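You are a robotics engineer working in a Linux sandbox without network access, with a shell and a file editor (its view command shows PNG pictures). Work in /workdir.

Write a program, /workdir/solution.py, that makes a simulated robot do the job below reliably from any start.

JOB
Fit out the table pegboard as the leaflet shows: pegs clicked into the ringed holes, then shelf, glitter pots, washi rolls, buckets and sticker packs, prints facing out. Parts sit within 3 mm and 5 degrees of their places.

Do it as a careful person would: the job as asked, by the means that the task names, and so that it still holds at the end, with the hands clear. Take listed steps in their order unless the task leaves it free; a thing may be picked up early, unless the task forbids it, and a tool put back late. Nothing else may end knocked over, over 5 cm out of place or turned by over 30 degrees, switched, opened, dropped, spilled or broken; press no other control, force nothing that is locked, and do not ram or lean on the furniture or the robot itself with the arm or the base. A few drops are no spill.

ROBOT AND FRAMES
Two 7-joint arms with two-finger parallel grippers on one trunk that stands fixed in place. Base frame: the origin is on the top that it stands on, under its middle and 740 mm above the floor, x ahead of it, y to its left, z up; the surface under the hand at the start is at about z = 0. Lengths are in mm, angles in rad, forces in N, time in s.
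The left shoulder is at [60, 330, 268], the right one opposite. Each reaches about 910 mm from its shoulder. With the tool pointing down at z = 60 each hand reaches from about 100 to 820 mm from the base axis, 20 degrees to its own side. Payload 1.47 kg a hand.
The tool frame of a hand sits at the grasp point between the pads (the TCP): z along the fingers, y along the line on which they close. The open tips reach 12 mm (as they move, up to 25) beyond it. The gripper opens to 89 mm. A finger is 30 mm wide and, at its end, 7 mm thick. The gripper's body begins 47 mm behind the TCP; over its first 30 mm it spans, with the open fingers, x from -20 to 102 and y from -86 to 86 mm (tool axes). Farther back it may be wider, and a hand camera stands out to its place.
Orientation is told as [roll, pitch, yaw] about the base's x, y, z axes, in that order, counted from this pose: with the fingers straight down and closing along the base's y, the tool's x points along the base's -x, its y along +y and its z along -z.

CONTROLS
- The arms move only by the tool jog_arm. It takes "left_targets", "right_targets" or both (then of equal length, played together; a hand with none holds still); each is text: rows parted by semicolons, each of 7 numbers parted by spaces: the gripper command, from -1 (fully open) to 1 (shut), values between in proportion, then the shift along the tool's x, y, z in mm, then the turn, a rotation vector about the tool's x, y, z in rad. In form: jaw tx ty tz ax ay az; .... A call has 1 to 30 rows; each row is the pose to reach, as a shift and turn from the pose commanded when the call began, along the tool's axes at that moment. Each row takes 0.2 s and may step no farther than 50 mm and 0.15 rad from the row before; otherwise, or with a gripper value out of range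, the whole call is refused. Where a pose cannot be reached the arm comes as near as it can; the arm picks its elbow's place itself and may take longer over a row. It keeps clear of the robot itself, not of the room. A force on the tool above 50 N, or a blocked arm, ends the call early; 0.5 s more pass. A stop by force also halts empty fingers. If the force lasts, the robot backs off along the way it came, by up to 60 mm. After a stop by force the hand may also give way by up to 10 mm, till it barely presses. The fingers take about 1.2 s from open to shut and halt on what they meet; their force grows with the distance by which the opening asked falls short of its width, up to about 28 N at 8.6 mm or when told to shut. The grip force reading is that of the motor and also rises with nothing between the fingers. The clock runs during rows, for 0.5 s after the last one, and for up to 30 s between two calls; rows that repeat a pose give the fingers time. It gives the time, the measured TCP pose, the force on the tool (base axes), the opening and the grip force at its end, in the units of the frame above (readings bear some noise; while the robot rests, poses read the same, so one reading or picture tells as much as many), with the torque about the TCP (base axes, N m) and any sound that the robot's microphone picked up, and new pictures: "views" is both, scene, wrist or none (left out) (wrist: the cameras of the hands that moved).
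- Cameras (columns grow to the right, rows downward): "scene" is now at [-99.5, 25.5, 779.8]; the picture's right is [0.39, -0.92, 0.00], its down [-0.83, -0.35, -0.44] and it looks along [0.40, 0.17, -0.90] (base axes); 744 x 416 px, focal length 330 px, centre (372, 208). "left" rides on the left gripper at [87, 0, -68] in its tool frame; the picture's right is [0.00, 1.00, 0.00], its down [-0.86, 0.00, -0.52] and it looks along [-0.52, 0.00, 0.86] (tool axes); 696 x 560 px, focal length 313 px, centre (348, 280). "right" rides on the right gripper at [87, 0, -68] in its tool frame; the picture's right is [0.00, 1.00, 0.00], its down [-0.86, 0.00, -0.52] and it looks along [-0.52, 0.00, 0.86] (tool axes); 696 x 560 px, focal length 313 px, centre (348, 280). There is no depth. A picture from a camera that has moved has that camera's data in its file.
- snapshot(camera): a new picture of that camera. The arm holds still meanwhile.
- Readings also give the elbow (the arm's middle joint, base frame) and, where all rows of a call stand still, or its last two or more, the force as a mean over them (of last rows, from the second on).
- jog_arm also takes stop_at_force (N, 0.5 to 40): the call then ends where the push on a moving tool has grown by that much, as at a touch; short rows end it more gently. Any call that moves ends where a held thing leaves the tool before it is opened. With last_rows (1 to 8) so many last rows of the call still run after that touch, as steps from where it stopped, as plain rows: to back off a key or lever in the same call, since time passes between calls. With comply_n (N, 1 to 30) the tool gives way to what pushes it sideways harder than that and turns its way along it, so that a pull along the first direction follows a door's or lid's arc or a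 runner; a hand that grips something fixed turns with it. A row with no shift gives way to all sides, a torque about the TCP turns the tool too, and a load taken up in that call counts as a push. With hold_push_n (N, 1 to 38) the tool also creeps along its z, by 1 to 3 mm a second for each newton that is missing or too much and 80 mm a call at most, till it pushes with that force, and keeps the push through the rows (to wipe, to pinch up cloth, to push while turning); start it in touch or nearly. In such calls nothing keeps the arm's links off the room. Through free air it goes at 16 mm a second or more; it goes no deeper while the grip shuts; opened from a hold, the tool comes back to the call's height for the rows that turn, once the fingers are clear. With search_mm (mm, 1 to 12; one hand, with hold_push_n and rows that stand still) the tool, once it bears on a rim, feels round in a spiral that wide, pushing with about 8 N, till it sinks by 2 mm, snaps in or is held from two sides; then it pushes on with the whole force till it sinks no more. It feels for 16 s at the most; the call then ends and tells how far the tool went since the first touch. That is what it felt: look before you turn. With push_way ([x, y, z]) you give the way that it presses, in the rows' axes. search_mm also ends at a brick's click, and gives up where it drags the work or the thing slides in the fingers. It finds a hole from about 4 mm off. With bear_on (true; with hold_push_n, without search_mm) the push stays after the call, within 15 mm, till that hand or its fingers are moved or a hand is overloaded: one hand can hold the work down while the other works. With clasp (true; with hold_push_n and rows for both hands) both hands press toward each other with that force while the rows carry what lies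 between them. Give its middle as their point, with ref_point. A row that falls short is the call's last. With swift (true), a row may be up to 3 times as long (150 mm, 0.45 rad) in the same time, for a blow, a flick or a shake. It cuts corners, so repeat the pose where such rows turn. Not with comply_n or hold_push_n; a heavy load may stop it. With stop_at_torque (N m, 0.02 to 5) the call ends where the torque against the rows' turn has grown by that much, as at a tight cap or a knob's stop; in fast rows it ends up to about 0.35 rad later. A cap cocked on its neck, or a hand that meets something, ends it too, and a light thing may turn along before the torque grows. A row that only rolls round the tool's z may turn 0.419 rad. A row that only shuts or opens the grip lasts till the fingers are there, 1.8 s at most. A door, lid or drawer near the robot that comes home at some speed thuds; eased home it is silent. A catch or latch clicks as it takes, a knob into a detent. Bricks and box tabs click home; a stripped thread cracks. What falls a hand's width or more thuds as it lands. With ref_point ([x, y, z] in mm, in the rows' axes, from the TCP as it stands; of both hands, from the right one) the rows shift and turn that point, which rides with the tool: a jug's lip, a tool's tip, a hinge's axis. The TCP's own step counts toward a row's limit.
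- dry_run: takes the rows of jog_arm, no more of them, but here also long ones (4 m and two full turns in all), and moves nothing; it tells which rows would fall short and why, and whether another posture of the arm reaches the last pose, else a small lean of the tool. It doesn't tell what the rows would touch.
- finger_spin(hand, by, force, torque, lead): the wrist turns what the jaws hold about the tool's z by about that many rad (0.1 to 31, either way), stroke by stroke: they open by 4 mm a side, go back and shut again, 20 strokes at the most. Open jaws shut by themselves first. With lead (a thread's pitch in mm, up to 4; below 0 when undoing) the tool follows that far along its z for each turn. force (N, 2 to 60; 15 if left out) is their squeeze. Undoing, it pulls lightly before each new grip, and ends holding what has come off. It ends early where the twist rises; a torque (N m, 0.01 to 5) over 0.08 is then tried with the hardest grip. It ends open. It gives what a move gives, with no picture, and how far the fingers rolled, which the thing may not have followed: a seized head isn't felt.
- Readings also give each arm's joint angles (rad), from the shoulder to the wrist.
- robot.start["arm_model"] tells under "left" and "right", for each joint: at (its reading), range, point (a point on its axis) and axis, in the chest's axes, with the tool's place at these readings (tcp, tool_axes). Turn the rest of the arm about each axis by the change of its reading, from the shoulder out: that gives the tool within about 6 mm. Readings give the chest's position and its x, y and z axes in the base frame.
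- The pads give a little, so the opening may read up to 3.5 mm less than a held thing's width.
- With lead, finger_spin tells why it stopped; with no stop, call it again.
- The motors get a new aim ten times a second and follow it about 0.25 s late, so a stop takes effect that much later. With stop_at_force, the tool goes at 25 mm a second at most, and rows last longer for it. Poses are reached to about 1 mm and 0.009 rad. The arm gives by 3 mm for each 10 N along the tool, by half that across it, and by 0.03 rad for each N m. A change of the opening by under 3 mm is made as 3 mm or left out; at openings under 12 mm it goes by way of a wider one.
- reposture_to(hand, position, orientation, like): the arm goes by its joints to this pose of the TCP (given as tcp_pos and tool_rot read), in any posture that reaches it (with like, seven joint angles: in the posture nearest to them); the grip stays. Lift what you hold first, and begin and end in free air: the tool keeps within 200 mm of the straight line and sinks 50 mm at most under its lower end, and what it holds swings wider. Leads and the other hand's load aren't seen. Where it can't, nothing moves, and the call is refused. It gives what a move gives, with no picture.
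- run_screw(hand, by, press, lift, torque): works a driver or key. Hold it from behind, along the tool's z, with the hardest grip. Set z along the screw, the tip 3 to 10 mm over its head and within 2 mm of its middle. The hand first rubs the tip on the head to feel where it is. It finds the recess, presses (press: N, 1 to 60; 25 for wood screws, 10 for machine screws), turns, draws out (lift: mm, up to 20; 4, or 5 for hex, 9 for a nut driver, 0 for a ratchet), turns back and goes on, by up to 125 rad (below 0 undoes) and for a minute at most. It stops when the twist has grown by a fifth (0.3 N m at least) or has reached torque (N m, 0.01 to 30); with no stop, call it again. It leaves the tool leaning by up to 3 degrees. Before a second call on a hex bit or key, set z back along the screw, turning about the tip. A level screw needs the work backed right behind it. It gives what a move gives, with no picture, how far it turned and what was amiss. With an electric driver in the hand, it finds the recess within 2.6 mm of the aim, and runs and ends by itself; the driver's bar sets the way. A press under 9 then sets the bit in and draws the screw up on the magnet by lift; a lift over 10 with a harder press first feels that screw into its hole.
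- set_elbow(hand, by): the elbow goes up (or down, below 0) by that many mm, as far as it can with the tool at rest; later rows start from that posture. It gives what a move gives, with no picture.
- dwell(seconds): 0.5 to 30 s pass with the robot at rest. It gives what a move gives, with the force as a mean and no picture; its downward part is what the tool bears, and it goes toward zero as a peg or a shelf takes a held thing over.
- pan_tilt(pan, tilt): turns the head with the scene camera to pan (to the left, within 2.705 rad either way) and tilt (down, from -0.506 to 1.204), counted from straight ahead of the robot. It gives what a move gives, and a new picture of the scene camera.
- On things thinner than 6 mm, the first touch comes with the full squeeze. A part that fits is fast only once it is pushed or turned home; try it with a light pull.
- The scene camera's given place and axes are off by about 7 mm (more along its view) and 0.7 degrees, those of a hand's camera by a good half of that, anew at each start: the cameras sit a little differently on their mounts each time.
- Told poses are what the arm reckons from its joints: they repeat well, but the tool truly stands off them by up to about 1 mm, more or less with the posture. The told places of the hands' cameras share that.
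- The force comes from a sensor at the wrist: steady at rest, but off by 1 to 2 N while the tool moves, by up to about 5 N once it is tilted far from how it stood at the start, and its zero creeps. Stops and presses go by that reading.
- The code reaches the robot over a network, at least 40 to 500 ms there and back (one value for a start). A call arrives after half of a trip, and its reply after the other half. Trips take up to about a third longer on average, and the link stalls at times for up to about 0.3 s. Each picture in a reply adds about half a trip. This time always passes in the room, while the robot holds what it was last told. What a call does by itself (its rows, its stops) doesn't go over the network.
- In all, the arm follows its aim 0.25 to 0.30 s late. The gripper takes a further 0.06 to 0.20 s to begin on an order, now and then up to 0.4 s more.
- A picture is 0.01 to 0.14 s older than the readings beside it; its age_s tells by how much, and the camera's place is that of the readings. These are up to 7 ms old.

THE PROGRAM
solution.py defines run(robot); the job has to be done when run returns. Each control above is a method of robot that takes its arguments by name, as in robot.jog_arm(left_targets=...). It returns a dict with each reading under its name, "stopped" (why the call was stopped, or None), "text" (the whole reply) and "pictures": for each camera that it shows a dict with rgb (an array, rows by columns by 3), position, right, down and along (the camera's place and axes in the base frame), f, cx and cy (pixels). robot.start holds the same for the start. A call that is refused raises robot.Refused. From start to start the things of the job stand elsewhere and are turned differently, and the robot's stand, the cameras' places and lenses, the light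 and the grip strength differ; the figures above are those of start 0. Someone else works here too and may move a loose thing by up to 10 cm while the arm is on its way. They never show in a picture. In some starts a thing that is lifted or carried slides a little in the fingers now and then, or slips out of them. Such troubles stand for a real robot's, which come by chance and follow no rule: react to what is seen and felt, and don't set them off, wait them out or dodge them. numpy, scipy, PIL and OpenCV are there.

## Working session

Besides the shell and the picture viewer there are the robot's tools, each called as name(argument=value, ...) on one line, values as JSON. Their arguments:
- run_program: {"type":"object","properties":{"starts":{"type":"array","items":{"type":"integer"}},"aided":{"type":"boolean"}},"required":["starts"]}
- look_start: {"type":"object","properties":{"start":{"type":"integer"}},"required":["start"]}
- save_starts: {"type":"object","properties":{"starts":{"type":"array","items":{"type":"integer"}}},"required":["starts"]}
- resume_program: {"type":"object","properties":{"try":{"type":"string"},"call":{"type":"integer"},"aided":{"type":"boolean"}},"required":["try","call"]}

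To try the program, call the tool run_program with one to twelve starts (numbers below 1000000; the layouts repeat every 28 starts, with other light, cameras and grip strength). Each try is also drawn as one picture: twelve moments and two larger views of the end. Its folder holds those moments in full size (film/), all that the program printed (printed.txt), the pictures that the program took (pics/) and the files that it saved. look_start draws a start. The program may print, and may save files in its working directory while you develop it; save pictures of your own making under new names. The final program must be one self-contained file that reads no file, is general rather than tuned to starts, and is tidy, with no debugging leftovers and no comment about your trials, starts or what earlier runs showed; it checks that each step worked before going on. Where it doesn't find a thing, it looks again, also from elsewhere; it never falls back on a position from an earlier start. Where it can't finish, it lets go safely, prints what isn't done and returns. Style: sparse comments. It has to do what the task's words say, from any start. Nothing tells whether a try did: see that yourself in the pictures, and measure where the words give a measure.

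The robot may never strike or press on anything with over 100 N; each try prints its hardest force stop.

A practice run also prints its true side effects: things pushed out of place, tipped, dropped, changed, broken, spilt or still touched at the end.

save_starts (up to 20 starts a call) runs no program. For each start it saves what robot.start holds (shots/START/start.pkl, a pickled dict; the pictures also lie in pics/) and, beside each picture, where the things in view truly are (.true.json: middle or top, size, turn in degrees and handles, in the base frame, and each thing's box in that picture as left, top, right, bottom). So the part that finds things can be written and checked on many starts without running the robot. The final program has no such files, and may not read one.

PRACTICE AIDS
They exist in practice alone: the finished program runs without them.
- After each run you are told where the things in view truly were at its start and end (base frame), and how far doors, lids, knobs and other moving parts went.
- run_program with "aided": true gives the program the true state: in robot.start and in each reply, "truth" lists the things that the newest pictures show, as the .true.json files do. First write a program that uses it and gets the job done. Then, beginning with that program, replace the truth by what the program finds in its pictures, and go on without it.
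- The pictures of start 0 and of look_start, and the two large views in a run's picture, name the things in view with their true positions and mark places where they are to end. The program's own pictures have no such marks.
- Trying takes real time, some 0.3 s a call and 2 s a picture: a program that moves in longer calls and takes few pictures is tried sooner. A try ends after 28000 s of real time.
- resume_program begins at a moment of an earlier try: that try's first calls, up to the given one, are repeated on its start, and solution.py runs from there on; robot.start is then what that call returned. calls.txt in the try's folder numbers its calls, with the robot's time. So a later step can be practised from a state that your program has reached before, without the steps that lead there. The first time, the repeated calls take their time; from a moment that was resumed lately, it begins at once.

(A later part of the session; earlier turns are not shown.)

```bash
cd /workdir && cat parts/10_geom.py parts/20_arm.py parts/30_rig.py
```

```text
"""Fits out the table pegboard: pegs, shelf, glitter pots, washi rolls, buckets and sticker packs."""
import itertools
import warnings
from collections import namedtuple
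from functools import partial

import cv2
import numpy as np
from scipy.optimize import least_squares
from scipy.spatial.transform import Rotation

HANDS = ("left", "right")
OTHER = {"left": "right", "right": "left"}
SIDE = {"left": 1.0, "right": -1.0}
X, Y, Z = np.eye(3)
DEG = np.pi / 180
norm = np.linalg.norm


class Trouble(Exception):
    """A step did not work; it may be tried again."""


class Refusal(Trouble):
    pass


# ---------------------------------------------------------------- poses (4 x 4, mm)

def unit(v):
    return np.asarray(v, float) / (norm(v, axis=-1, keepdims=True) + 1e-12)


def heading(angle):
    return np.array([np.cos(angle), np.sin(angle), 0.0])


def shift(v):
    T = np.eye(4)
    T[:3, 3] = v
    return T


def turn(rotvec):
    T = np.eye(4)
    T[:3, :3] = cv2.Rodrigues(np.array(rotvec, float))[0]
    return T


def frame(origin, z, x):
    z = unit(z)
    x = unit(x - z * np.dot(x, z))
    T = shift(origin)
    T[:3, :3] = np.stack([x, np.cross(z, x), z], 1)
    return T


def inv(T):
    out = np.eye(4)
    out[:3, :3] = T[:3, :3].T
    out[:3, 3] = -T[:3, :3].T @ T[:3, 3]
    return out


def apply(T, points):
    return np.asarray(points, float) @ np.swapaxes(T[..., :3, :3], -1, -2) + (T[..., None, :3, 3] if T.ndim > 2 else T[:3, 3])


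def rotvec_of(T):
    return Rotation.from_matrix(T[..., :3, :3]).as_rotvec()


def angle_between(a, b):
    return float(np.arccos(np.clip(np.dot(unit(a), unit(b)), -1, 1)))


def gap(A, B):
    return float(norm(A[:3, 3] - B[:3, 3])), float(norm(rotvec_of(inv(A) @ B)))


def blend(A, B, s):
    T = A @ turn(rotvec_of(inv(A) @ B) * s)
    T[:3, 3] = A[:3, 3] * (1 - s) + B[:3, 3] * s
    return T


def line(poses, step=12.0, twist=0.08):
    out = [poses[0]]
    for A, B in zip(poses, poses[1:]):
        d, a = gap(A, B)
        n = max(1, int(np.ceil(max(d / step, a / twist))))
        out += [blend(A, B, (i + 1) / n) for i in range(n)]
    return np.array(out)


def wrap(angle, period=2 * np.pi):
    return (angle + period / 2) % period - period / 2


# ---------------------------------------------------------------- arm model

SHOULDER = {h: np.array([60.0, 330.0 * SIDE[h], 268.0]) for h in HANDS}
JOINT_SIGN = {"left": np.array([-1.0, 1, -1, 1, -1, 1, -1]), "right": np.ones(7)}
JOINT_LOW = np.array([-3.054, -2.024, -3.054, -0.052, -3.054, -1.0, -3.054])
JOINT_HIGH = np.array([3.054, 2.059, 3.054, 2.96, 3.054, 3.106, 3.054])
UPPER_ARM, FOREARM, WRIST = np.array([[52.5, 0, 293.0], [-77.5, 0, 342.5], [-76.0, 0, 246.8]])
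FLANGE = np.diag([-1.0, -1.0, 1.0])
FULL_OPEN = 89.0
FINGERTIP = 25.0

UPPER_BALLS = np.array([[0, 0, 90, 62], [0, 0, 170, 60], [20, 0, 235, 66], [52.5, 0, 293, 82]], float)
KEEP_OUT = np.array([[52.5 * f, 0, 293 * f, 124] for f in np.linspace(0, 1, 6)])
FORE_BALLS = np.array([[-55, 0, 65, 64], [-77.5, 0, 135, 54], [-77.5, 0, 190, 54], [-77.5, 0, 245, 62],
                       [-77.5, 0, 295, 68], [-77.5, 0, 342.5, 70]], float)
WRIST_BALLS = np.array([[-38, 0, 0, 52], [-76, 0, 0, 52], [-76, 0, 45, 52], [-76, 0, 80, 48]], float)


def about(axis, angle):
    angle = np.asarray(angle, float)
    i, j = (axis + 1) % 3, (axis + 2) % 3
    R = np.zeros(angle.shape + (3, 3))
    R[..., axis, axis] = 1
    R[..., i, i] = R[..., j, j] = np.cos(angle)
    R[..., j, i] = np.sin(angle)
    R[..., i, j] = -np.sin(angle)
    return R


def links(hand, q):
    """Frames of the upper arm, forearm, wrist and tool."""
    q = np.asarray(q, float) * JOINT_SIGN[hand]
    F = np.zeros((4,) + q.shape[:-1] + (4, 4))
    F[..., 3, 3] = 1
    R, P = F[..., :3, :3], F[..., :3, 3]
    R[0] = about(2, q[..., 0]) @ about(1, q[..., 1]) @ about(2, q[..., 2])
    R[1] = R[0] @ about(1, q[..., 3])
    R[2] = R[1] @ about(2, q[..., 4]) @ about(1, q[..., 5])
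    R[3] = R[2] @ about(2, q[..., 6]) @ FLANGE
    P[0] = SHOULDER[hand]
    for i, link in enumerate((UPPER_ARM, FOREARM, WRIST)):
        P[i + 1] = P[i] + R[i] @ link
    return F


def jacobian(hand, Q):
    F = links(hand, Q)
    R, P = F[..., :3, :3], F[..., :3, 3]
    second = about(2, Q[:, 0] * JOINT_SIGN[hand][0])[:, :, 1]
    axes = np.stack([second * 0 + Z, second, R[0, :, :, 2], R[0, :, :, 1], R[1, :, :, 2], R[2, :, :, 1], R[2, :, :, 2]], 1)
    axes = axes * JOINT_SIGN[hand][:, None]
    lever = P[3][:, None] - np.swapaxes(P[[0, 0, 0, 1, 2, 2, 3]], 0, 1)
    return np.swapaxes(np.concatenate([np.cross(axes, lever) / 1000, axes], 2), 1, 2), F[3]


def unlike(hand, a, b):
    """About the angle by which two postures differ; joints that stand in line may make up for each other."""
    return norm((links(hand, a) - links(hand, b))[:3, ..., :3, :3], axis=(-1, -2)).max(0) / np.sqrt(2)


def joint_room(Q):
    return np.minimum(Q - JOINT_LOW, JOINT_HIGH - Q).min(-1)


def postures(hand, T, count=60):
    """Joint angles that reach T, sampled over the last joint."""
    q7 = np.linspace(JOINT_LOW[6], JOINT_HIGH[6], count)
    R6 = T[:3, :3] @ FLANGE @ about(2, -q7)
    reach = T[:3, 3] - R6 @ WRIST - SHOULDER[hand]
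    a, b = norm(UPPER_ARM), norm(FOREARM)
    bend = ((reach ** 2).sum(1) - a * a - b * b) / (2 * a * b)
    q4 = np.arccos(np.clip(bend, -1, 1)) + np.arcsin(UPPER_ARM[0] / a) - np.arcsin(FOREARM[0] / b)
    in4 = about(1, -q4) @ UPPER_ARM + FOREARM
    in6 = np.einsum("nji,nj->ni", R6, reach)
    sine = -in6[:, 1] / in4[:, 0]
    ok = (abs(bend) < 0.96) & (abs(sine) < 1)
    q7, R6, q4, in4, in6, sine = (v[ok] for v in (q7, R6, q4, in4, in6, sine))
    found = []
    for q5 in (np.arcsin(sine), wrap(np.pi - np.arcsin(sine))):
        q6 = wrap(np.arctan2(in4[:, 0] * np.cos(q5), in4[:, 2]) - np.arctan2(in6[:, 0], in6[:, 2]))
        R = R6 @ about(1, -q6) @ about(2, -q5) @ about(1, -q4)
        for s in (1, -1):
            found.append(np.stack([np.arctan2(s * R[:, 1, 2], s * R[:, 0, 2]), s * np.arccos(np.clip(R[:, 2, 2], -1, 1)),
                                   np.arctan2(s * R[:, 2, 1], -s * R[:, 2, 0]), q4, q5, q6, q7], 1))
    Q = np.vstack(found) * JOINT_SIGN[hand]
    return Q[joint_room(Q) > 0.1]


def follow(hand, Q, path):
    """Postures along a tool path when the joints move least, from each of Q, and how far each gets."""
    Q, track, good = np.array(Q, float), [], []
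    least = np.minimum(joint_room(Q) - 0.01, 0.06)
    for goal in path:
        ok = True
        for _ in range(2):
            J, T = jacobian(hand, Q)
            error = np.hstack([(goal[:3, 3] - T[:, :3, 3]) / 1000, rotvec_of(goal[:3, :3] @ np.swapaxes(T[:, :3, :3], 1, 2))])
            Jt = np.swapaxes(J, 1, 2)
            step = (Jt @ np.linalg.solve(J @ Jt + 1e-6 * np.eye(6), error[..., None]))[..., 0]
            Q = Q + np.clip(step, -0.5, 0.5)
            ok = ok & (abs(step).max(1) < 0.4)
        good.append(ok & (joint_room(Q) > least) & (norm(error[:, :3], axis=1) < 0.004) & (Q[:, 3] > 0.6))
        track.append(Q)
    return np.stack(track, 1), np.logical_and.accumulate(np.stack(good, 1), 1)


def hand_balls(opening):
    """The gripper as balls (x, y, z, radius) in the tool frame."""
    tip = np.interp(opening, [40, 58, 75, 89], [FINGERTIP, 22, 17.5, 12])
    half = opening / 2
    knuckle = np.array([np.interp(opening, [0, 22, 58, 89], v) for v in ([43, 53, 67, 78], [-45, -50, -57, -67])])
    pivot = np.array([half + 9, tip - 45])
    balls = []
    for s in (1, -1):
        balls += [(x, s * (half + 3.5), tip - d, 3.5) for x in (-12, -6, 0, 6, 12) for d in (3, 9)]
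        balls += [(x, s * (half + 6.5), tip - d, 6.5) for x in (-9, 0, 9) for d in (17, 26, 35)]
        for f in (0, 0.35, 0.7, 1):
            y, z = pivot + (knuckle - pivot) * f
            balls += [(x, s * y, z, 9) for x in (-6, 6)]
        balls += [(x, s * y, -56, 10) for x in (-12, 7, 25) for y in (14, 42)]
        balls += [(6, s * 24, -78, 31), (2, s * 17, -110, 38), (0, s * 13, -140, 39)]
        balls += [(-50, s * 7, z, 14) for z in (-89, -108)]
    balls += [(92, 0, -78, 21), (70, 0, -92, 9), (55, 0, -102, 9)]
    return np.array(balls, float)


def placed(T, balls):
    centres = apply(T, balls[:, :3])
    return np.concatenate([centres, np.broadcast_to(balls[:, 3:], centres.shape[:-1] + (1,))], -1)


def arm_balls(F):
    return [placed(T, balls) for T, balls in zip(F, (UPPER_BALLS, FORE_BALLS, WRIST_BALLS))]


def ball_gap(a, b):
    return (norm(a[..., :, None, :3] - b[..., None, :, :3], axis=-1) - a[..., :, None, 3] - b[..., None, :, 3]).min((-1, -2))


def box(T, size):
    return T, np.array(size, float) / 2, False


def drum(T, diameter, height):
    return T, np.array([diameter, diameter, height], float) / 2, True


def clearance(balls, solids):
    """Least distance from a set of balls (or each of several sets) to boxes and drums."""
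    least = np.full(balls.shape[:-2], 200.0)
    low, high = (balls[..., :3] - balls[..., 3:]).reshape(-1, 3).min(0), (balls[..., :3] + balls[..., 3:]).reshape(-1, 3).max(0)
    for T, half, is_round in solids:
        extent = abs(T[:3, :3]) @ half + 60
        if (T[:3, 3] - extent > high).any() or (T[:3, 3] + extent < low).any():
            continue
        local = (balls[..., :3] - T[:3, 3]) @ T[:3, :3]
        a, b, c = local[..., 0], local[..., 1], abs(local[..., 2]) - half[2]
        if is_round:
            a = b = np.sqrt(a * a + b * b) - half[0]
            outside = np.maximum(a, 0) ** 2 + np.maximum(c, 0) ** 2
        else:
            a, b = abs(a) - half[0], abs(b) - half[1]
            outside = np.maximum(a, 0) ** 2 + np.maximum(b, 0) ** 2 + np.maximum(c, 0) ** 2
        distance = np.sqrt(outside) + np.minimum(np.maximum(np.maximum(a, b), c), 0)
        least = np.minimum(least, (distance - balls[..., 3]).min(-1))
    return least


# ---------------------------------------------------------------- moving

LEVEL_TOOL = np.diag([-1.0, 1.0, -1.0])
COLUMN = {h: drum(shift(SHOULDER[h] * (1, 1, 0) + 165 * Z), 128, 330) for h in HANDS}
TRUNK = [drum(shift(150 * Z), 96, 300), box(shift((-85, 0, 530)), (230, 90, 660))]
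TABLE = box(shift(-100 * Z), (4000, 4000, 200))
CLUTTER = box(shift(-50 * Z), (4000, 4000, 200))
PARK = {h: np.array([1.3 * SIDE[h], -0.15, 0, 1.55, 0, 1.7, 0]) * JOINT_SIGN[h] for h in HANDS}
JOINT_COST = np.array([1.0, 1.2, 0.9, 0.8, 0.6, 0.7, 0.35])
JOINT_SPREAD = np.array([1.0, 0.8, 1.0, 0.8, 1.2, 1.0, 1.2])
JOINT_RANGE = np.maximum(JOINT_LOW + 0.12, [-9, -9, -9, 0.75, -9, -9, -9]), JOINT_HIGH - 0.12
ROOM, STRIDE, TWIST = 20.0, 36.0, 0.12
NO_LOAD = np.zeros((0, 4))
HAND_BULK = np.array([[0, 0, -10, 25], [0, 0, -90, 55], [92, 0, -78, 30], [0, 0, -170, 60], [0, 0, -247, 70]], float)
Move = namedtuple("Move", "cost hand index path first last")


class Rig:
    """The robot together with a model of the room; plans and makes moves that keep clear."""

    def __init__(self, robot):
        self.robot = robot
        self.now = robot.start
        self.solids = {"floors": [TABLE]}
        self.asked = dict.fromkeys(HANDS, FULL_OPEN)
        self.load = dict.fromkeys(HANDS, NO_LOAD)
        self.random = np.random.default_rng(0)
        self.clicks = 0

    def call(self, control, **arguments):
        try:
            reply = getattr(self.robot, control)(**arguments)
        except self.robot.Refused as refusal:
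            raise Refusal(f"{control} was refused: {refusal}") from None
        self.now = {**self.now, **reply}
        self.clicks += "heard: snap" in reply.get("text", "")
        return reply

    def tool(self, hand):
        T = shift(self.now[hand + "_tcp_pos"])
        T[:3, :3] = Rotation.from_euler("xyz", self.now[hand + "_tool_rot"]).as_matrix() @ LEVEL_TOOL
        return T

    def joints(self, hand):
        return np.array(self.now[hand + "_joint angles"])

    def opening(self, hand):
        return self.now[hand + "_opening"]

    def force(self, hand):
        return np.array(self.now[hand + "_contact_force"])

    def room(self, ignore=()):
        return [solid for name, group in self.solids.items() if name not in ignore for solid in group]

    def tool_balls(self, hand):
        return np.vstack([hand_balls(self.opening(hand)), self.load[hand]])

    def body(self, hand, q=None, balls=None):
        F = links(hand, self.joints(hand) if q is None else q)
        return np.vstack(arm_balls(F) + [placed(F[3], self.tool_balls(hand) if balls is None else balls)])

    def barred(self, hand, q=None, balls=None):
        """The room that an arm denies the other: the controller keeps a wide berth of the upper arm."""
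        q = self.joints(hand) if q is None else q
        return np.vstack([self.body(hand, q, balls), placed(links(hand, q)[0], KEEP_OUT)])

    def hand_room(self, poses, balls, ignore=()):
        """Clearance of the hand at each pose; it may come close to what things stand on."""
        balls = placed(np.asarray(poses), balls)
        room = clearance(balls, self.room((*ignore, "floors")) + TRUNK + list(COLUMN.values()))
        return np.where(clearance(balls, self.solids["floors"]) > 0.4, room, -1)

    def arm_room(self, hand, Q, balls, other=None):
        """Clearance of the links from the room, and of the whole arm from the rest of the robot."""
        F = links(hand, Q)
        upper, fore, wrist = arm_balls(F)
        tool = placed(F[3], balls)
        lower = np.concatenate([fore[..., 2:, :], wrist], -2)
        whole = np.concatenate([upper[..., 1:, :], fore, wrist], -2)
        least = np.minimum(clearance(whole, self.room() + TRUNK + [COLUMN[OTHER[hand]]]), clearance(fore, [CLUTTER]))
        least = np.minimum(least, clearance(lower, [COLUMN[hand]]) + 12)
        least = np.minimum(least, ball_gap(np.concatenate([wrist, tool[..., ::2, :]], -2), upper) + 5)
        least = np.minimum(least, ball_gap(tool[..., ::2, :], fore[..., :4, :]) + 10)
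        other = self.barred(OTHER[hand]) if other is None else other
        mine = np.concatenate([whole, tool], -2)
        flat = mine.reshape(-1, 4)
        near = ((other[:, :3] > flat[:, :3].min(0) - 240) & (other[:, :3] < flat[:, :3].max(0) + 240)).all(1)
        if near.any():
            least = np.minimum(least, ball_gap(mine, other[near]) - 5)
        return least

    @staticmethod
    def strain(hand, Q, near):
        """How awkward each posture is, and how far from the posture near."""
        J = jacobian(hand, Q)[0]
        nimble = np.sqrt(np.maximum(np.linalg.eigvalsh(J @ np.swapaxes(J, 1, 2))[:, 0], 0))
        elbow = links(hand, Q)[1][:, 2, 3]
        return (0.35 * abs(Q - near) @ JOINT_COST + 6 * np.maximum(0.45 - joint_room(Q), 0) + 30 * np.maximum(0.08 - nimble, 0)
                + np.maximum(480 - elbow, 0) / 120 + 0.6 * np.maximum(abs(Q[:, [0, 2, 4]]) - 1.7, 0).sum(1))

    def posture(self, hand, path, balls, near, other=None):
        """(cost, first posture, last posture) of the best way for the arm to take the tool along a path."""
        path = line(path, 30, 0.12)
        Q = postures(hand, path[-1])
        if not len(Q):
            return None
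        cost = self.strain(hand, Q, near)
        order = np.argsort(cost)[:40]
        room = self.arm_room(hand, Q[order], balls, other)
        order, room = order[room > 5], room[room > 5]
        if not len(order):
            return None
        cost = cost[order] + np.maximum(30 - room, 0) / 20
        best = np.argsort(cost)[:8]
        tracks, ok = follow(hand, Q[order[best]], path[::-1])
        for track, c in zip(tracks[ok[:, -1]], cost[best][ok[:, -1]]):
            if self.arm_room(hand, track, balls, other).min() > 5:
                return c + 6 * max(0.3 - joint_room(track).min(), 0), track[-1], track[0]
        return None

    def rate(self, hand, paths, balls, margin, ignore=(), near=None, costs=0.0, other=None):
        """For each tool path what its tightness costs, and a guess of its whole cost; infinite where it won't do."""
        near = self.joints(hand) if near is None else near
        reach = norm(paths[..., :3, 3] - 247 * paths[..., :3, 2] - SHOULDER[hand], axis=-1)
        index = np.flatnonzero(((reach < 730) & (reach > 140)).all(1))
        tight, guess = np.full((2, len(paths)), np.inf)
        if len(index):
            room = self.hand_room(paths[index], balls, ignore).min(1)
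            if other is not None:
                room[ball_gap(placed(paths[index, 0], HAND_BULK), other) < 0] = -1
            tight[index] = np.where(room > margin, np.maximum(margin + 11 - room, 0) / 6 + np.maximum(3 - room, 0), np.inf)
        tight += costs
        for n in np.argsort(tight + np.maximum(reach.max(1) - 520, 0) / 100)[:min(70, np.isfinite(tight).sum())]:
            Q = postures(hand, paths[n, len(paths[n]) // 2], 30)
            if len(Q):
                guess[n] = tight[n] + self.strain(hand, Q, near).min()
        return tight, guess

    def choose(self, hand, paths, balls, margin, ignore=(), near=None, costs=0.0, other=None, tries=5):
        """The best of several tool paths: clear of the room and easy on the arm."""
        paths, near = np.asarray(paths), self.joints(hand) if near is None else near
        other = self.barred(OTHER[hand]) if other is None else other
        tight, guess = self.rate(hand, paths, balls, margin, ignore, near, costs, other)
        best, failures = None, 0
        for n in np.argsort(guess)[:np.isfinite(guess).sum()]:
            if failures > tries or best and guess[n] > best.cost - 0.15:
                break
            found = self.hand_room(line(paths[n]), balls, ignore).min() > margin and self.posture(hand, paths[n], balls, near, other)
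            if not found:
                failures += 1
            elif best is None or tight[n] + found[0] < best.cost:
                best = Move(tight[n] + found[0], hand, n, paths[n], *found[1:])
        return best

    def can_follow(self, hand, path, balls=None):
        track, ok = follow(hand, self.joints(hand)[None], line([self.tool(hand)] + list(path), 20))
        return bool(ok[0, -1]) and self.arm_room(hand, track[0], self.tool_balls(hand) if balls is None else balls).min() > 0

    def route(self, hand, goal):
        """A short clear way through joint space, in small steps: two trees grow from its ends till they meet."""
        start, balls, other = self.joints(hand), self.tool_balls(hand), self.barred(OTHER[hand])
        solids = self.room() + TRUNK + list(COLUMN.values())
        ends = links(hand, np.array([start, goal]))[3]
        rearmost = min(ends[:, 0, 3].min() - 20, 150) if len(self.load[hand]) else -1000

        def room(Q):
            T = links(hand, Q)[3]
            least = np.minimum(clearance(placed(T, balls), solids), self.arm_room(hand, Q, balls, other) + 10)
            return np.where(T[:, 0, 3] < rearmost, -50, least)

        at_ends = np.minimum(room(np.array([start, goal])), ROOM) - 2

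        def reach(a, b):
            """The last clear posture on the line from a to b."""
            Q = np.linspace(a, b, int(abs(a - b) @ JOINT_COST / 0.05) + 2)
            need = np.minimum(ROOM, np.minimum(at_ends[0] + 25 * abs(Q - start) @ JOINT_COST, at_ends[1] + 25 * abs(Q - goal) @ JOINT_COST))
            for first in range(1, len(Q), 16):
                clear = room(Q[first:first + 16]) >= need[first:first + 16]
                if not clear.all():
                    return Q[max(first + np.argmin(clear) - 3, 0)]
            return b

        def grow(tree, target):
            branch = tree[np.argmin(norm((np.array([branch[-1] for branch in tree]) - target) * JOINT_COST, axis=1))]
            tree.append(branch + [reach(branch[-1], target)])
            return tree[-1][-1]

        trees = [[[start]], [[goal]]]
        for tree, T in zip(trees, ends):
            for way in (Z, -T[:3, 2], Z - X, -X):
                track, ok = follow(hand, tree[0], [shift(unit(way) * d) @ T for d in range(25, 175, 25)])
                for q in track[ok][1::2]:
                    grow(tree, q)
        for n in range(400):
            target = start + (goal - start) * self.random.random() + self.random.normal(0, min(0.2 + n / 60, 1.1), 7) * JOINT_SPREAD
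            node = grow(trees[n % 2], np.clip(target, *JOINT_RANGE)) if n else start
            if grow(trees[1 - n % 2], node) is node:
                break
        else:
            raise Trouble("no clear way for the arm")
        way = (trees[0][-1] if n else [start]) + trees[1][-1][::-1]
        for _ in range(40 * (len(way) > 2)):
            marks = np.r_[0, np.cumsum(norm(np.diff(way, axis=0) * JOINT_COST, axis=1))]
            cut = np.sort(np.clip(self.random.uniform(-0.2, 1.2, 2), 0, 1)) * marks[-1]
            a, b = np.array([np.interp(cut, marks, joint) for joint in np.transpose(way)]).T
            if norm((a - b) * JOINT_COST) < cut[1] - cut[0] - 0.05 and reach(a, b) is b:
                way = [q for q, m in zip(way, marks) if m < cut[0]] + [a, b] + [q for q, m in zip(way, marks) if m > cut[1]]
        return np.vstack([self.steps(hand, a, b) for a, b in zip(way, way[1:]) if abs(a - b).max() > 1e-6] or [goal[None]])

    @staticmethod
    def steps(hand, a, b):
        T = links(hand, np.linspace(a, b, 13))[3]
        distance, angle = np.max([gap(A, B) for A, B in zip(T, T[1:])], 0) * 12
        return np.linspace(a, b, int(max(distance / STRIDE, angle / TWIST, abs(a - b).max() / 0.16)) + 2)[1:]

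    def swing_elbow(self, hand, q):
        T = links(hand, q)[3]
        with warnings.catch_warnings():
            warnings.simplefilter("ignore")
            orientation = Rotation.from_matrix(T[:3, :3] @ LEVEL_TOOL).as_euler("xyz")
        self.call("reposture_to", hand=hand, position=T[:3, 3].tolist(), orientation=orientation.tolist(), like=q.tolist())

    def travel(self, hand, goal, end=None):
        """To the posture goal. The tool goes by rows; where the elbow strays from the plan it is set right."""
        balls, way, troubles = self.tool_balls(hand), self.route(hand, goal), 0
        while len(way):
            path = links(hand, way)[3]
            track, ok = (v[0] for v in follow(hand, self.joints(hand)[None], path))
            stray = unlike(hand, track, way)
            ok &= (stray < 0.55) & (self.arm_room(hand, track, balls) > np.minimum(self.arm_room(hand, way, balls) - 4, 8))
            count = len(way) if ok.all() else int(np.argmin(ok))
            arrives = count == len(way) and stray[-1] < 0.25
            if count and not arrives:
                space = clearance(placed(path[:count], balls), self.room())
                count = int(np.argmax(np.minimum(space, 90) + 200 * stray[:count])) + 1
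            if count == len(way) and end is not None:
                path[-1] = end
            if count:
                self.jog(hand, path[:count], step=STRIDE + 5, rest=2 * arrives)
                self.expect(hand, path[count - 1])
            if arrives:
                break
            try:
                self.swing_elbow(hand, way[max(count - 1, 0)])
                self.expect(hand, path[max(count - 1, 0)])
                astray = unlike(hand, self.joints(hand), way[max(count - 1, 0)]) > 0.3
            except Refusal:
                astray = True
            troubles += astray
            if troubles > 3:
                raise Trouble(f"the {hand} arm does not take the posture")
            way = self.route(hand, goal) if astray else way[max(count, 1):]

    def expect(self, hand, T):
        if not self.now["stopped"] and gap(self.tool(hand), T)[0] > 4:
            self.jog(hand, [T], step=15, rest=1)
        distance, angle = gap(self.tool(hand), T)
        if self.now["stopped"] or distance > 6 or angle > 0.06:
            raise Trouble(f"the {hand} arm did not get through ({self.now['stopped']})")

    def parked(self, hand):
        return unlike(hand, self.joints(hand), PARK[hand]) < 0.35

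    def park(self, hand):
        if not self.parked(hand):
            self.travel(hand, np.r_[PARK[hand][:6], np.clip(self.joints(hand)[6], -2.2, 2.2)])

    def make_way(self, hand):
        """Parks the other arm, and this one first if it blocks that."""
        try:
            self.park(OTHER[hand])
        except Trouble:
            self.park(hand)
            self.park(OTHER[hand])

    def jog(self, hand, path=(), opening=None, step=25.0, rest=0, **options):
        """Take the tool along straight lines through the poses of path, then rest for some rows."""
        if opening is not None:
            self.asked[hand] = float(np.clip(opening, 0, FULL_OPEN))
        jaw = 1 - 2 * self.asked[hand] / FULL_OPEN
        base = self.tool(hand)
        poses = list(line([base] + list(path), step, TWIST + 0.02)[1:])
        if poses and step > 20:
            poses.insert(-1, blend(([base] + poses)[-2], poses[-1], 0.75))
        poses += (poses[-1:] or [base]) * max(rest, 0 if poses else 1)
        while poses:
            part, poses = [inv(base) @ T for T in poses[:30]], poses[30:]
            rows = ";".join(" ".join(f"{v:.4f}" for v in (jaw, *T[:3, 3], *rotvec_of(T))) for T in part)
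            self.call("jog_arm", **{hand + "_targets": rows}, **options)
            if self.now["stopped"]:
                break
            base = base @ part[-1]
        return self.now["stopped"]

    def come_to_rest(self):
        for _ in range(4):
            before = [self.tool(hand) for hand in HANDS]
            self.call("dwell", seconds=0.5)
            if all(d < 0.25 and a < 0.0025 for d, a in map(gap, before, map(self.tool, HANDS))):
                break
```

```bash
cd /workdir && cat parts/40_shapes.py parts/45_kinds.py
```

```text
# ---------------------------------------------------------------- shapes

def ring_of(count):
    angles = (np.arange(count) + 0.5) * 2 * np.pi / count
    return np.stack([np.cos(angles), np.sin(angles), 0 * angles], 1)


def columns(*parts):
    parts = [np.atleast_2d(np.array(p, float)) for p in parts]
    return np.hstack([np.broadcast_to(p, (max(map(len, parts)), p.shape[1])) for p in parts])


def rim(centre, radius, count, face=Z, wall=True):
    """Edge samples (point, tangent, the normals on either side) of a level circle."""
    out = ring_of(count)
    return columns(centre + radius * out, np.cross(Z, out), face, out if wall else face)


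def edge(a, b, one, other, count):
    a, b = np.array(a, float), np.array(b, float)
    return columns(a + (b - a) * ((np.arange(count) + 0.5) / count)[:, None], unit(b - a), one, other)


def cuboid(size, centre=(0, 0, 0), spacing=8.0):
    half, axes, rows = np.array(size, float) / 2, np.eye(3), []
    for i, s, t in itertools.product(range(3), (1, -1), (1, -1)):
        one, other = s * axes[i - 1], t * axes[i - 2]
        middle = centre + (one + other) * half
        rows.append(edge(middle - axes[i] * half, middle + axes[i] * half, one, other, int(size[i] / spacing + 0.5)))
    return np.vstack(rows)


def tube(centre, heights, radii):
    """Flank samples (point on the axis, axis, radius, slope) of an upright cylinder or cone."""
    heights, radii = np.array(heights, float), np.broadcast_to(radii, len(heights))
    slope = (radii[-1] - radii[0]) / (heights[-1] - heights[0])
    return columns(centre + heights[:, None] * Z, Z, radii[:, None], slope)


def wall(height, radius, count):
    return columns(height * Z + radius * ring_of(count), ring_of(count))


def moved(T, rows):
    rows = rows.reshape(len(rows), -1, 3) @ T[:3, :3].T
    rows[:, 0] += T[:3, 3]
    return rows.reshape(len(rows), -1)


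class Shape:
    """How a kind of thing looks and how much room it takes, in its own frame."""

    def __init__(self, edges, patches, solids=(), tubes=(), rests=(), spacing=6.0, sure=0.5):
        self.edges = np.vstack(edges)
        self.rests, self.spacing, self.sure = rests, spacing, sure
        self.tubes = np.vstack([np.zeros((0, 8)), *tubes])
        self.patches = patches
        self.solids = list(solids)

    def outline(self, eyes):
        """Points and tangents of the outline as seen from each eye, and which of them face it."""
        eyes = eyes[:, None]
        point, tangent, one, other = np.split(self.edges, 4, 1)
        sight = unit(eyes - point)
        facing = [np.maximum((sight * one).sum(2), (sight * other).sum(2)) > 0.08]
        points, tangents = [np.broadcast_to(point, sight.shape)], [np.broadcast_to(tangent, sight.shape)]
        centre, axis, radius, slope = np.split(self.tubes, [3, 6, 7], 1)
        along = ((eyes - centre) * axis).sum(2, keepdims=True)
        across = eyes - centre - along * axis
        cosine = (radius + slope * along) / (norm(across, axis=2, keepdims=True) + 1e-9)
        for s in (1, -1):
            out = cosine * unit(across) + s * np.sqrt(np.clip(1 - cosine ** 2, 0, 1)) * np.cross(axis, unit(across))
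            points.append(centre + radius * out)
            tangents.append(axis + slope * out)
            facing.append(abs(cosine[..., 0]) < 0.8)
        return np.concatenate(points, 1), np.concatenate(tangents, 1), np.concatenate(facing, 1)

    def at(self, pose):
        return [(pose @ T, half, is_round) for T, half, is_round in self.solids]

    def balls(self):
        rows = []
        for T, half, is_round in self.solids:
            radius = np.clip(half.min(), 5, 15)
            inner = np.maximum(half - radius, 0)
            grid = np.array(list(itertools.product(*(np.linspace(-h, h, int(np.ceil(h / radius)) + 1) for h in inner))))
            if is_round:
                grid[:, :2] *= np.minimum(1, inner[0] / (norm(grid[:, :2], axis=1, keepdims=True) + 1e-9))
            rows.append(columns(apply(T, grid), radius * 1.2))
        return np.vstack(rows)


# The board's frame sits on its face at the middle hole of the lowest row: x into it, y left, z up.
PITCH, LOWEST_ROW = 70.0, 100.0
RINGED = [(0, 0), (1, 0), (2, 0), (4, 1), (6, 1), (0, 2), (2, 2), (4, 3), (6, 3)]
OUT_OF_BOARD = frame((0, 0, 0), -X, Z)


def hole(column, row):
    return np.array([0.0, (3 - column) * PITCH, row * PITCH])


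def board_shape():
    edges, patches = [], {"teal": [], "dark": [], "yellow": [], "white": []}
    for place in itertools.product(range(7), range(4)):
        T = shift(hole(*place)) @ OUT_OF_BOARD
        edges.append(moved(T, rim(0 * Z, 11.2 if place in RINGED else 6.15, 12, wall=False)))
        if place in RINGED:
            patches["teal"].append(moved(T, columns(8.7 * ring_of(4), Z)))
        else:
            patches["dark"].append(moved(T, columns(0 * Z, Z)))
        patches["yellow" if place[1] % 2 else "white"].append(moved(T, columns(26 * ring_of(4), Z)))
    solids = [box(shift((150, 0, 77.5)), (303, 526, 357))] + [box(shift((14, s * 252, -94)), (150, 34, 13)) for s in (1, -1)]
    return Shape(edges, {name: np.vstack(rows) for name, rows in patches.items()}, solids)


HOLES = np.array([hole(*place) for place in itertools.product(range(7), range(4))])
BOARD = board_shape()
BOARD_AFAR = Shape([BOARD.edges], {"dark": columns(HOLES, -X),
                                   "yellow": BOARD.patches["yellow"], "white": BOARD.patches["white"],
                                   **{f"{name} end {s}": columns([(0, s * y, z) for y in ys for z in (55, 85, 195, 225)], -X)
                                      for name, ys in (("yellow", (190, 230)), ("other", (256,))) for s in (1, -1)}})
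BACK_WALL = box(shift((460, 0, 400)), (600, 4000, 2000))
LEAFLET = box(shift((-72, -525, -100)) @ turn(Y * 30 * DEG) @ shift((100, 0, 165)), (204, 470, 350))
CLOTHES = box(shift((-330, -900, -100)), (520, 860, 110))



Grasp = namedtuple("Grasp", "pose width gape cost")
DOWN = frame((0, 0, 0), -Z, X)
ON_SIDE, OVER = turn(Y * np.pi / 2), turn(X * np.pi)


def spins(count):
    return np.array([turn(Z * 2 * np.pi * k / count) for k in range(count)])


ROUND = np.vstack([spins(24), OVER @ spins(24)])


def grasps(points, tilts, bite, width, gape, cost=0.0, turns=(0, 180), axes=np.eye(4)):
    """The tool comes down the z of axes, tilted about the line on which it closes; its tips pass each point by bite."""
    tip = np.interp(width, [40, 58, 75], [FINGERTIP, 22, 17.5])
    return [Grasp(shift(p) @ axes @ turn(Z * a * DEG) @ turn(Y * t * DEG) @ DOWN @ shift((bite - tip) * Z), width, gape, cost)
            for p, t, a in itertools.product(points, tilts, turns)]


def both(*values):
    return [s * v for v in values for s in ((1, -1) if v else (1,))]


def resting(height, pose=np.eye(4), yaws=1, period=360):
    return [turn(Z * k * period / yaws * DEG) @ shift(height * Z) @ pose for k in range(yaws)]


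class Kind(Shape):
    """A shape that can be handled: its grasps, its like poses, the ways it can rest and its way onto the board."""

    def __init__(self, edges, patches, solids, tubes=(), rests=(), spacing=6.0, sure=0.6, stands=None, lean=np.eye(4), **handling):
        super().__init__(edges, patches, solids, tubes, rests, spacing, sure)
        self.stands, self.lean = stands or rests, lean
        self.load = self.balls()
        self.grasps, self.twins, self.falls, self.entry, self.lift = (handling[key] for key in ("grasps", "twins", "falls", "entry", "lift"))

    def aligned(self, pose, to):
        """Of the poses in which the thing looks the same, the one that is turned least from to."""
        pose = max(pose @ self.twins, key=lambda T: np.trace(T[:3, :3].T @ to[:3, :3]))
        return frame(pose[:3, 3], pose[:3, 2], to[:3, 0]) if self.twins is ROUND else pose


def points_on(xs, ys, zs, normal):
    return columns(np.array(list(itertools.product(xs, ys, zs)), float), normal)


def rectangle(length, width, height, count):
    corners = [(a * length / 2, b * width / 2, height) for a, b in ((1, 1), (-1, 1), (-1, -1), (1, -1))]
    return np.vstack([edge(corners[i - 1], corners[i], Z, Z, count) for i in range(4)])


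def handle(count):
    angles = np.linspace(0.1, np.pi - 0.1, count)
    centres = np.stack([27.5 * np.cos(angles), 0 * angles, 4.7 + 41 * np.sin(angles)], 1)
    return columns(centres, unit(np.stack([-27.5 * np.sin(angles), 0 * angles, 41 * np.cos(angles)], 1)), 1.1, 0)


def tray(edges, wood, insert):
    border = [(x, y) for x in both(1) for y in both(0, 0.4, 0.8)] + [(x, y) for y in both(1) for x in both(0, 0.4, 0.8)]
    inner, outer = (columns([(*np.where(np.abs(p) == 1, TRAY_INSIDE + d, TRAY_INSIDE) * p, z) for p in border], Z) for d, z in ((-9, 6), (14, 0)))
    rims = [box(shift((x, 0, 6)), (5, 260, 13.5)) for x in both(137.5)] + [box(shift((0, y, 6)), (280, 5, 13.5)) for y in both(127.5)]
    return Shape([rectangle(*TRAY_INSIDE * 2, 12.5, 16), rectangle(279, 259, 12.5, 8), *edges], {"dim": inner, "light": outer, "wood": wood},
                 rims + [insert], rests=resting(0, yaws=48), spacing=16, sure=0.6)


TRAY_FLOOR, BLOCK_TOP, TRAY_INSIDE = 6.0, 24.0, np.array([135.5, 125.5])
BLOCK, RACK = shift((60, 45, 0)), shift((95, 0, TRAY_FLOOR)) @ turn(Z * np.pi / 2)
SOCKETS = [BLOCK @ shift((x, y, 48.5)) for x in (-45, 0, 45) for y in (-45, 0, 45)]
PEG_TRAY = tray([moved(BLOCK, rectangle(120, 120, BLOCK_TOP, 14))], moved(BLOCK, points_on(both(22, 55), both(22, 55), [BLOCK_TOP], Z)),
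                box(BLOCK @ shift(15 * Z), (120, 120, 19)))
RACK_TRAY = tray([moved(RACK @ shift(y * Y), rectangle(200, 8.5, 16, 10)[np.r_[10:20, 30:40]]) for y in both(7.75)],
                 moved(RACK, points_on(np.linspace(-94, 94, 11), both(7.75), [16], Z)), box(RACK @ shift(8 * Z), (200, 25, 17)))

PEG = Kind(
    [rim(s * 42.3 * Z, 5.5, 14, s * Z) for s in (1, -1)],
    {"own": np.vstack([wall(h, 6, 6) for h in (-36, -18, 0, 18, 36)])},
    [drum(np.eye(4), 12, 85)], [tube(0 * Z, np.linspace(-38, 38, 12), 6)],
    grasps=[g for tilts, cost in (([25], 0), ([12, 35], 0.3), ([-15, -25], 1.0)) for g in grasps([22.5 * Z], tilts, 17, 12, 28, cost, [0])]
    + grasps([12 * Z], [-66], -1.5, 12, 28, 3, [0]) + grasps([12 * Z], [-78], 1.5, 12, 28, 3, [0]),
    twins=ROUND, rests=[], spacing=5, sure=0.6, falls=resting(6, ON_SIDE, 24, 180) + resting(42.5),
    stands=resting(6, ON_SIDE, 4, 180) + resting(42.5), entry=[(-52, 0, 0)], lift=95)
PRESSES = [g for tilt in (0, *both(12, 22)) for g in grasps([42.5 * Z], [tilt], 0, 0, 0, abs(tilt) / 15, [0])]

POT = Kind(
    [rim(s * 22 * Z, 15, 22, s * Z) for s in (1, -1)],
    {"own": np.vstack([columns(s * 22 * Z + 9 * ring_of(5), s * Z) for s in (1, -1)] + [wall(h, 15, 8) for h in (-11, 11)]),
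     "other": np.vstack([columns(36 * ring_of(8), s * Z) for s in (1, -1)])},
    [drum(np.eye(4), 30, 44)], [tube(0 * Z, np.linspace(-18, 18, 7), 15)],
    grasps=grasps([9 * Z], both(35), 10, 30, 43, 0, [0]) + grasps([9 * Z], both(22, 50), 10, 30, 43, 0.3, [0])
    + grasps([8 * Z], both(62), 6, 30, 43, 2, [0]),
    twins=ROUND, rests=resting(22), falls=resting(15, ON_SIDE, 18, 180),
    entry=[(-25, 0, 40), (0, 0, 12)], lift=60)

ROLL = Kind(
    [rim(s * 7.5 * Z, r, n, s * Z, r > 20) for s in (1, -1) for r, n in ((22, 24), (16.8, 16), (14.5, 16))],
    {"own": np.vstack([columns(s * 7.5 * Z + 19.3 * ring_of(10), s * Z) for s in (1, -1)] + [wall(0, 22, 10)]),
     "core": np.vstack([columns(s * 7.5 * Z + 15.7 * ring_of(12), s * Z) for s in (1, -1)]),
     "other": np.vstack([columns(34 * ring_of(8), s * Z) for s in (1, -1)])},
    [drum(np.eye(4), 44, 15)], [tube(0 * Z, (-3, 3), 22)],
    grasps=[g for tilts, bite, cost in (([0], 4.5, 0), (both(12), 3, 0.1), (both(24), 0.5, 0.8), ([-55], 8, 3))
            for g in grasps([0 * Z], tilts, bite, 44, 56, cost, [0])] + grasps([7 * X, -7 * X], [0], 4.5, 44, 56, 0.8, [0]),
    twins=ROUND, rests=resting(7.5), spacing=3.5, falls=resting(22, ON_SIDE, 12, 180),
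    entry=[(-54, 0, 8.5), (0, 0, 6)], lift=55)

BUCKET = Kind(
    [rim(10 * Z, 25.9, 28, wall=False), rim(-48 * Z, 21.4, 16, -Z)],
    {"own": np.vstack([wall(h, r, 10) for h, r in ((-34, 22.5), (-21, 23.5), (5, 25.5))] + [columns(10 * Z + 25.4 * ring_of(10), Z)]),
     "dark": columns(10 * Z + 18 * ring_of(8), Z)},
    [drum(shift(-19 * Z), 51, 58), box(shift(29 * Z), (59, 5, 38))], [tube(0 * Z, np.linspace(-42, 2, 8), np.linspace(21.9, 25.3, 8)), handle(19)],
    grasps=[g for a in (0, *both(15, 30, 45, 67), 90) for t in both(*((45, 56, 68) if abs(a) < 50 else (68,)))
            for g in grasps([-(2 + 15 / np.sin(abs(t) * DEG)) * Z], [t], 11, 49.5, 70, abs(a) / 40 + abs(abs(t) - 56) / 40, [90 + a])],
    twins=spins(2), rests=resting(48), spacing=4, sure=0.55, stands=resting(48, yaws=6, period=180),
    falls=resting(24.4, turn(Y * 84.5 * DEG) @ turn(Z * np.pi / 2), 24),
    entry=[(-50, 0, 14), (0, 0, 12)], lift=60)

PACK = Kind(
    [cuboid((62, 4, 95), spacing=6)] + [moved(shift((0, s * 2, 33)) @ turn(-X * s * np.pi / 2), rim(0 * Z, 8.5, 12, wall=False)) for s in (1, -1)],
    {"own": np.vstack([points_on(both(16, 27), [2 * s], (42, 34, 26), s * Y) for s in (1, -1)]
                      + [points_on(both(28.5), [2 * s], (10, -10), s * Y) for s in (1, -1)]),
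     "vivid": points_on((0, *both(18.6)), [-2], (2.6, -16), -Y)},
    [box(np.eye(4), (62, 4, 95))],
    grasps=[g for tilts, bite, cost in (([0], 7, 0), (both(12), 5, 0.3), (both(22), 3, 0.8))
            for g in grasps([(x, 0, 39.5) for x in both(27)], tilts, bite, 4, 16, cost)]
    + [g for s in (1, -1) for g in grasps([-8 * Z], [0], 1.4, 62, 74, 3, both(90), turn(X * s * np.pi / 2))],
    twins=spins(1), rests=[], sure=0.55, stands=resting(47.5, yaws=4), falls=[T for s in (1, -1) for T in resting(2, turn(X * s * np.pi / 2), 30)],
    lean=shift(41.5 * Z) @ turn(X * 12.5 * DEG) @ shift(-41.5 * Z), entry=[(-58, 0, 2.5), (0, 0, 2.5)], lift=45)

SHELF = Kind(
    [cuboid((190, 54, 15), (0, 0, 4))] + [rim((x, 0, 11.5), 16, 20, wall=False) for x in (-60, 0, 60)],
    {"own": np.vstack([points_on(both(30, 86), (-19, 0, 19), [11.5], Z), points_on((-60, 0, 60), both(22), [11.5], Z),
                       points_on(both(0, 30, 60), (-19, 0, 19), [-3.5], -Z)] + [points_on(both(20, 55, 85), [27 * s], [4], s * Y) for s in (1, -1)]),
     "other": np.vstack([points_on(xs, ys, [4], s * Z) for xs, ys in ((both(0, 70), both(44)), (both(112), both(12))) for s in (1, -1)])},
    [box(shift(4 * Z), (190, 54, 15))] + [box(shift((x, 0, -7.5)), (10, 54, 8)) for x in both(83)],
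    grasps=grasps([(x, 0, 4) for x in both(42)], [0, *both(18, 34)], 4.5, 54, 70)
    + grasps([(x, 0, 4) for x in both(42)], [0, *both(12)], 3, 54, 70, 2, axes=OVER)
    + [g._replace(cost=abs(t) / 50 + abs(x) / 60) for x in (0, *both(30)) for t in (0, *both(18, 36, 52))
       for g in grasps([(x, 16, 4)], [t], 11, 15, 34, axes=turn(-X * np.pi / 2))],
    twins=spins(2), rests=resting(11.5, yaws=18, period=180), spacing=10, sure=0.67, stands=resting(11.5, yaws=6, period=180),
    falls=resting(11.5, OVER, 18, 180) + resting(27, turn(X * np.pi / 2), 36),
    entry=[(-60, 0, 18), (0, 0, 12)], lift=60)
```

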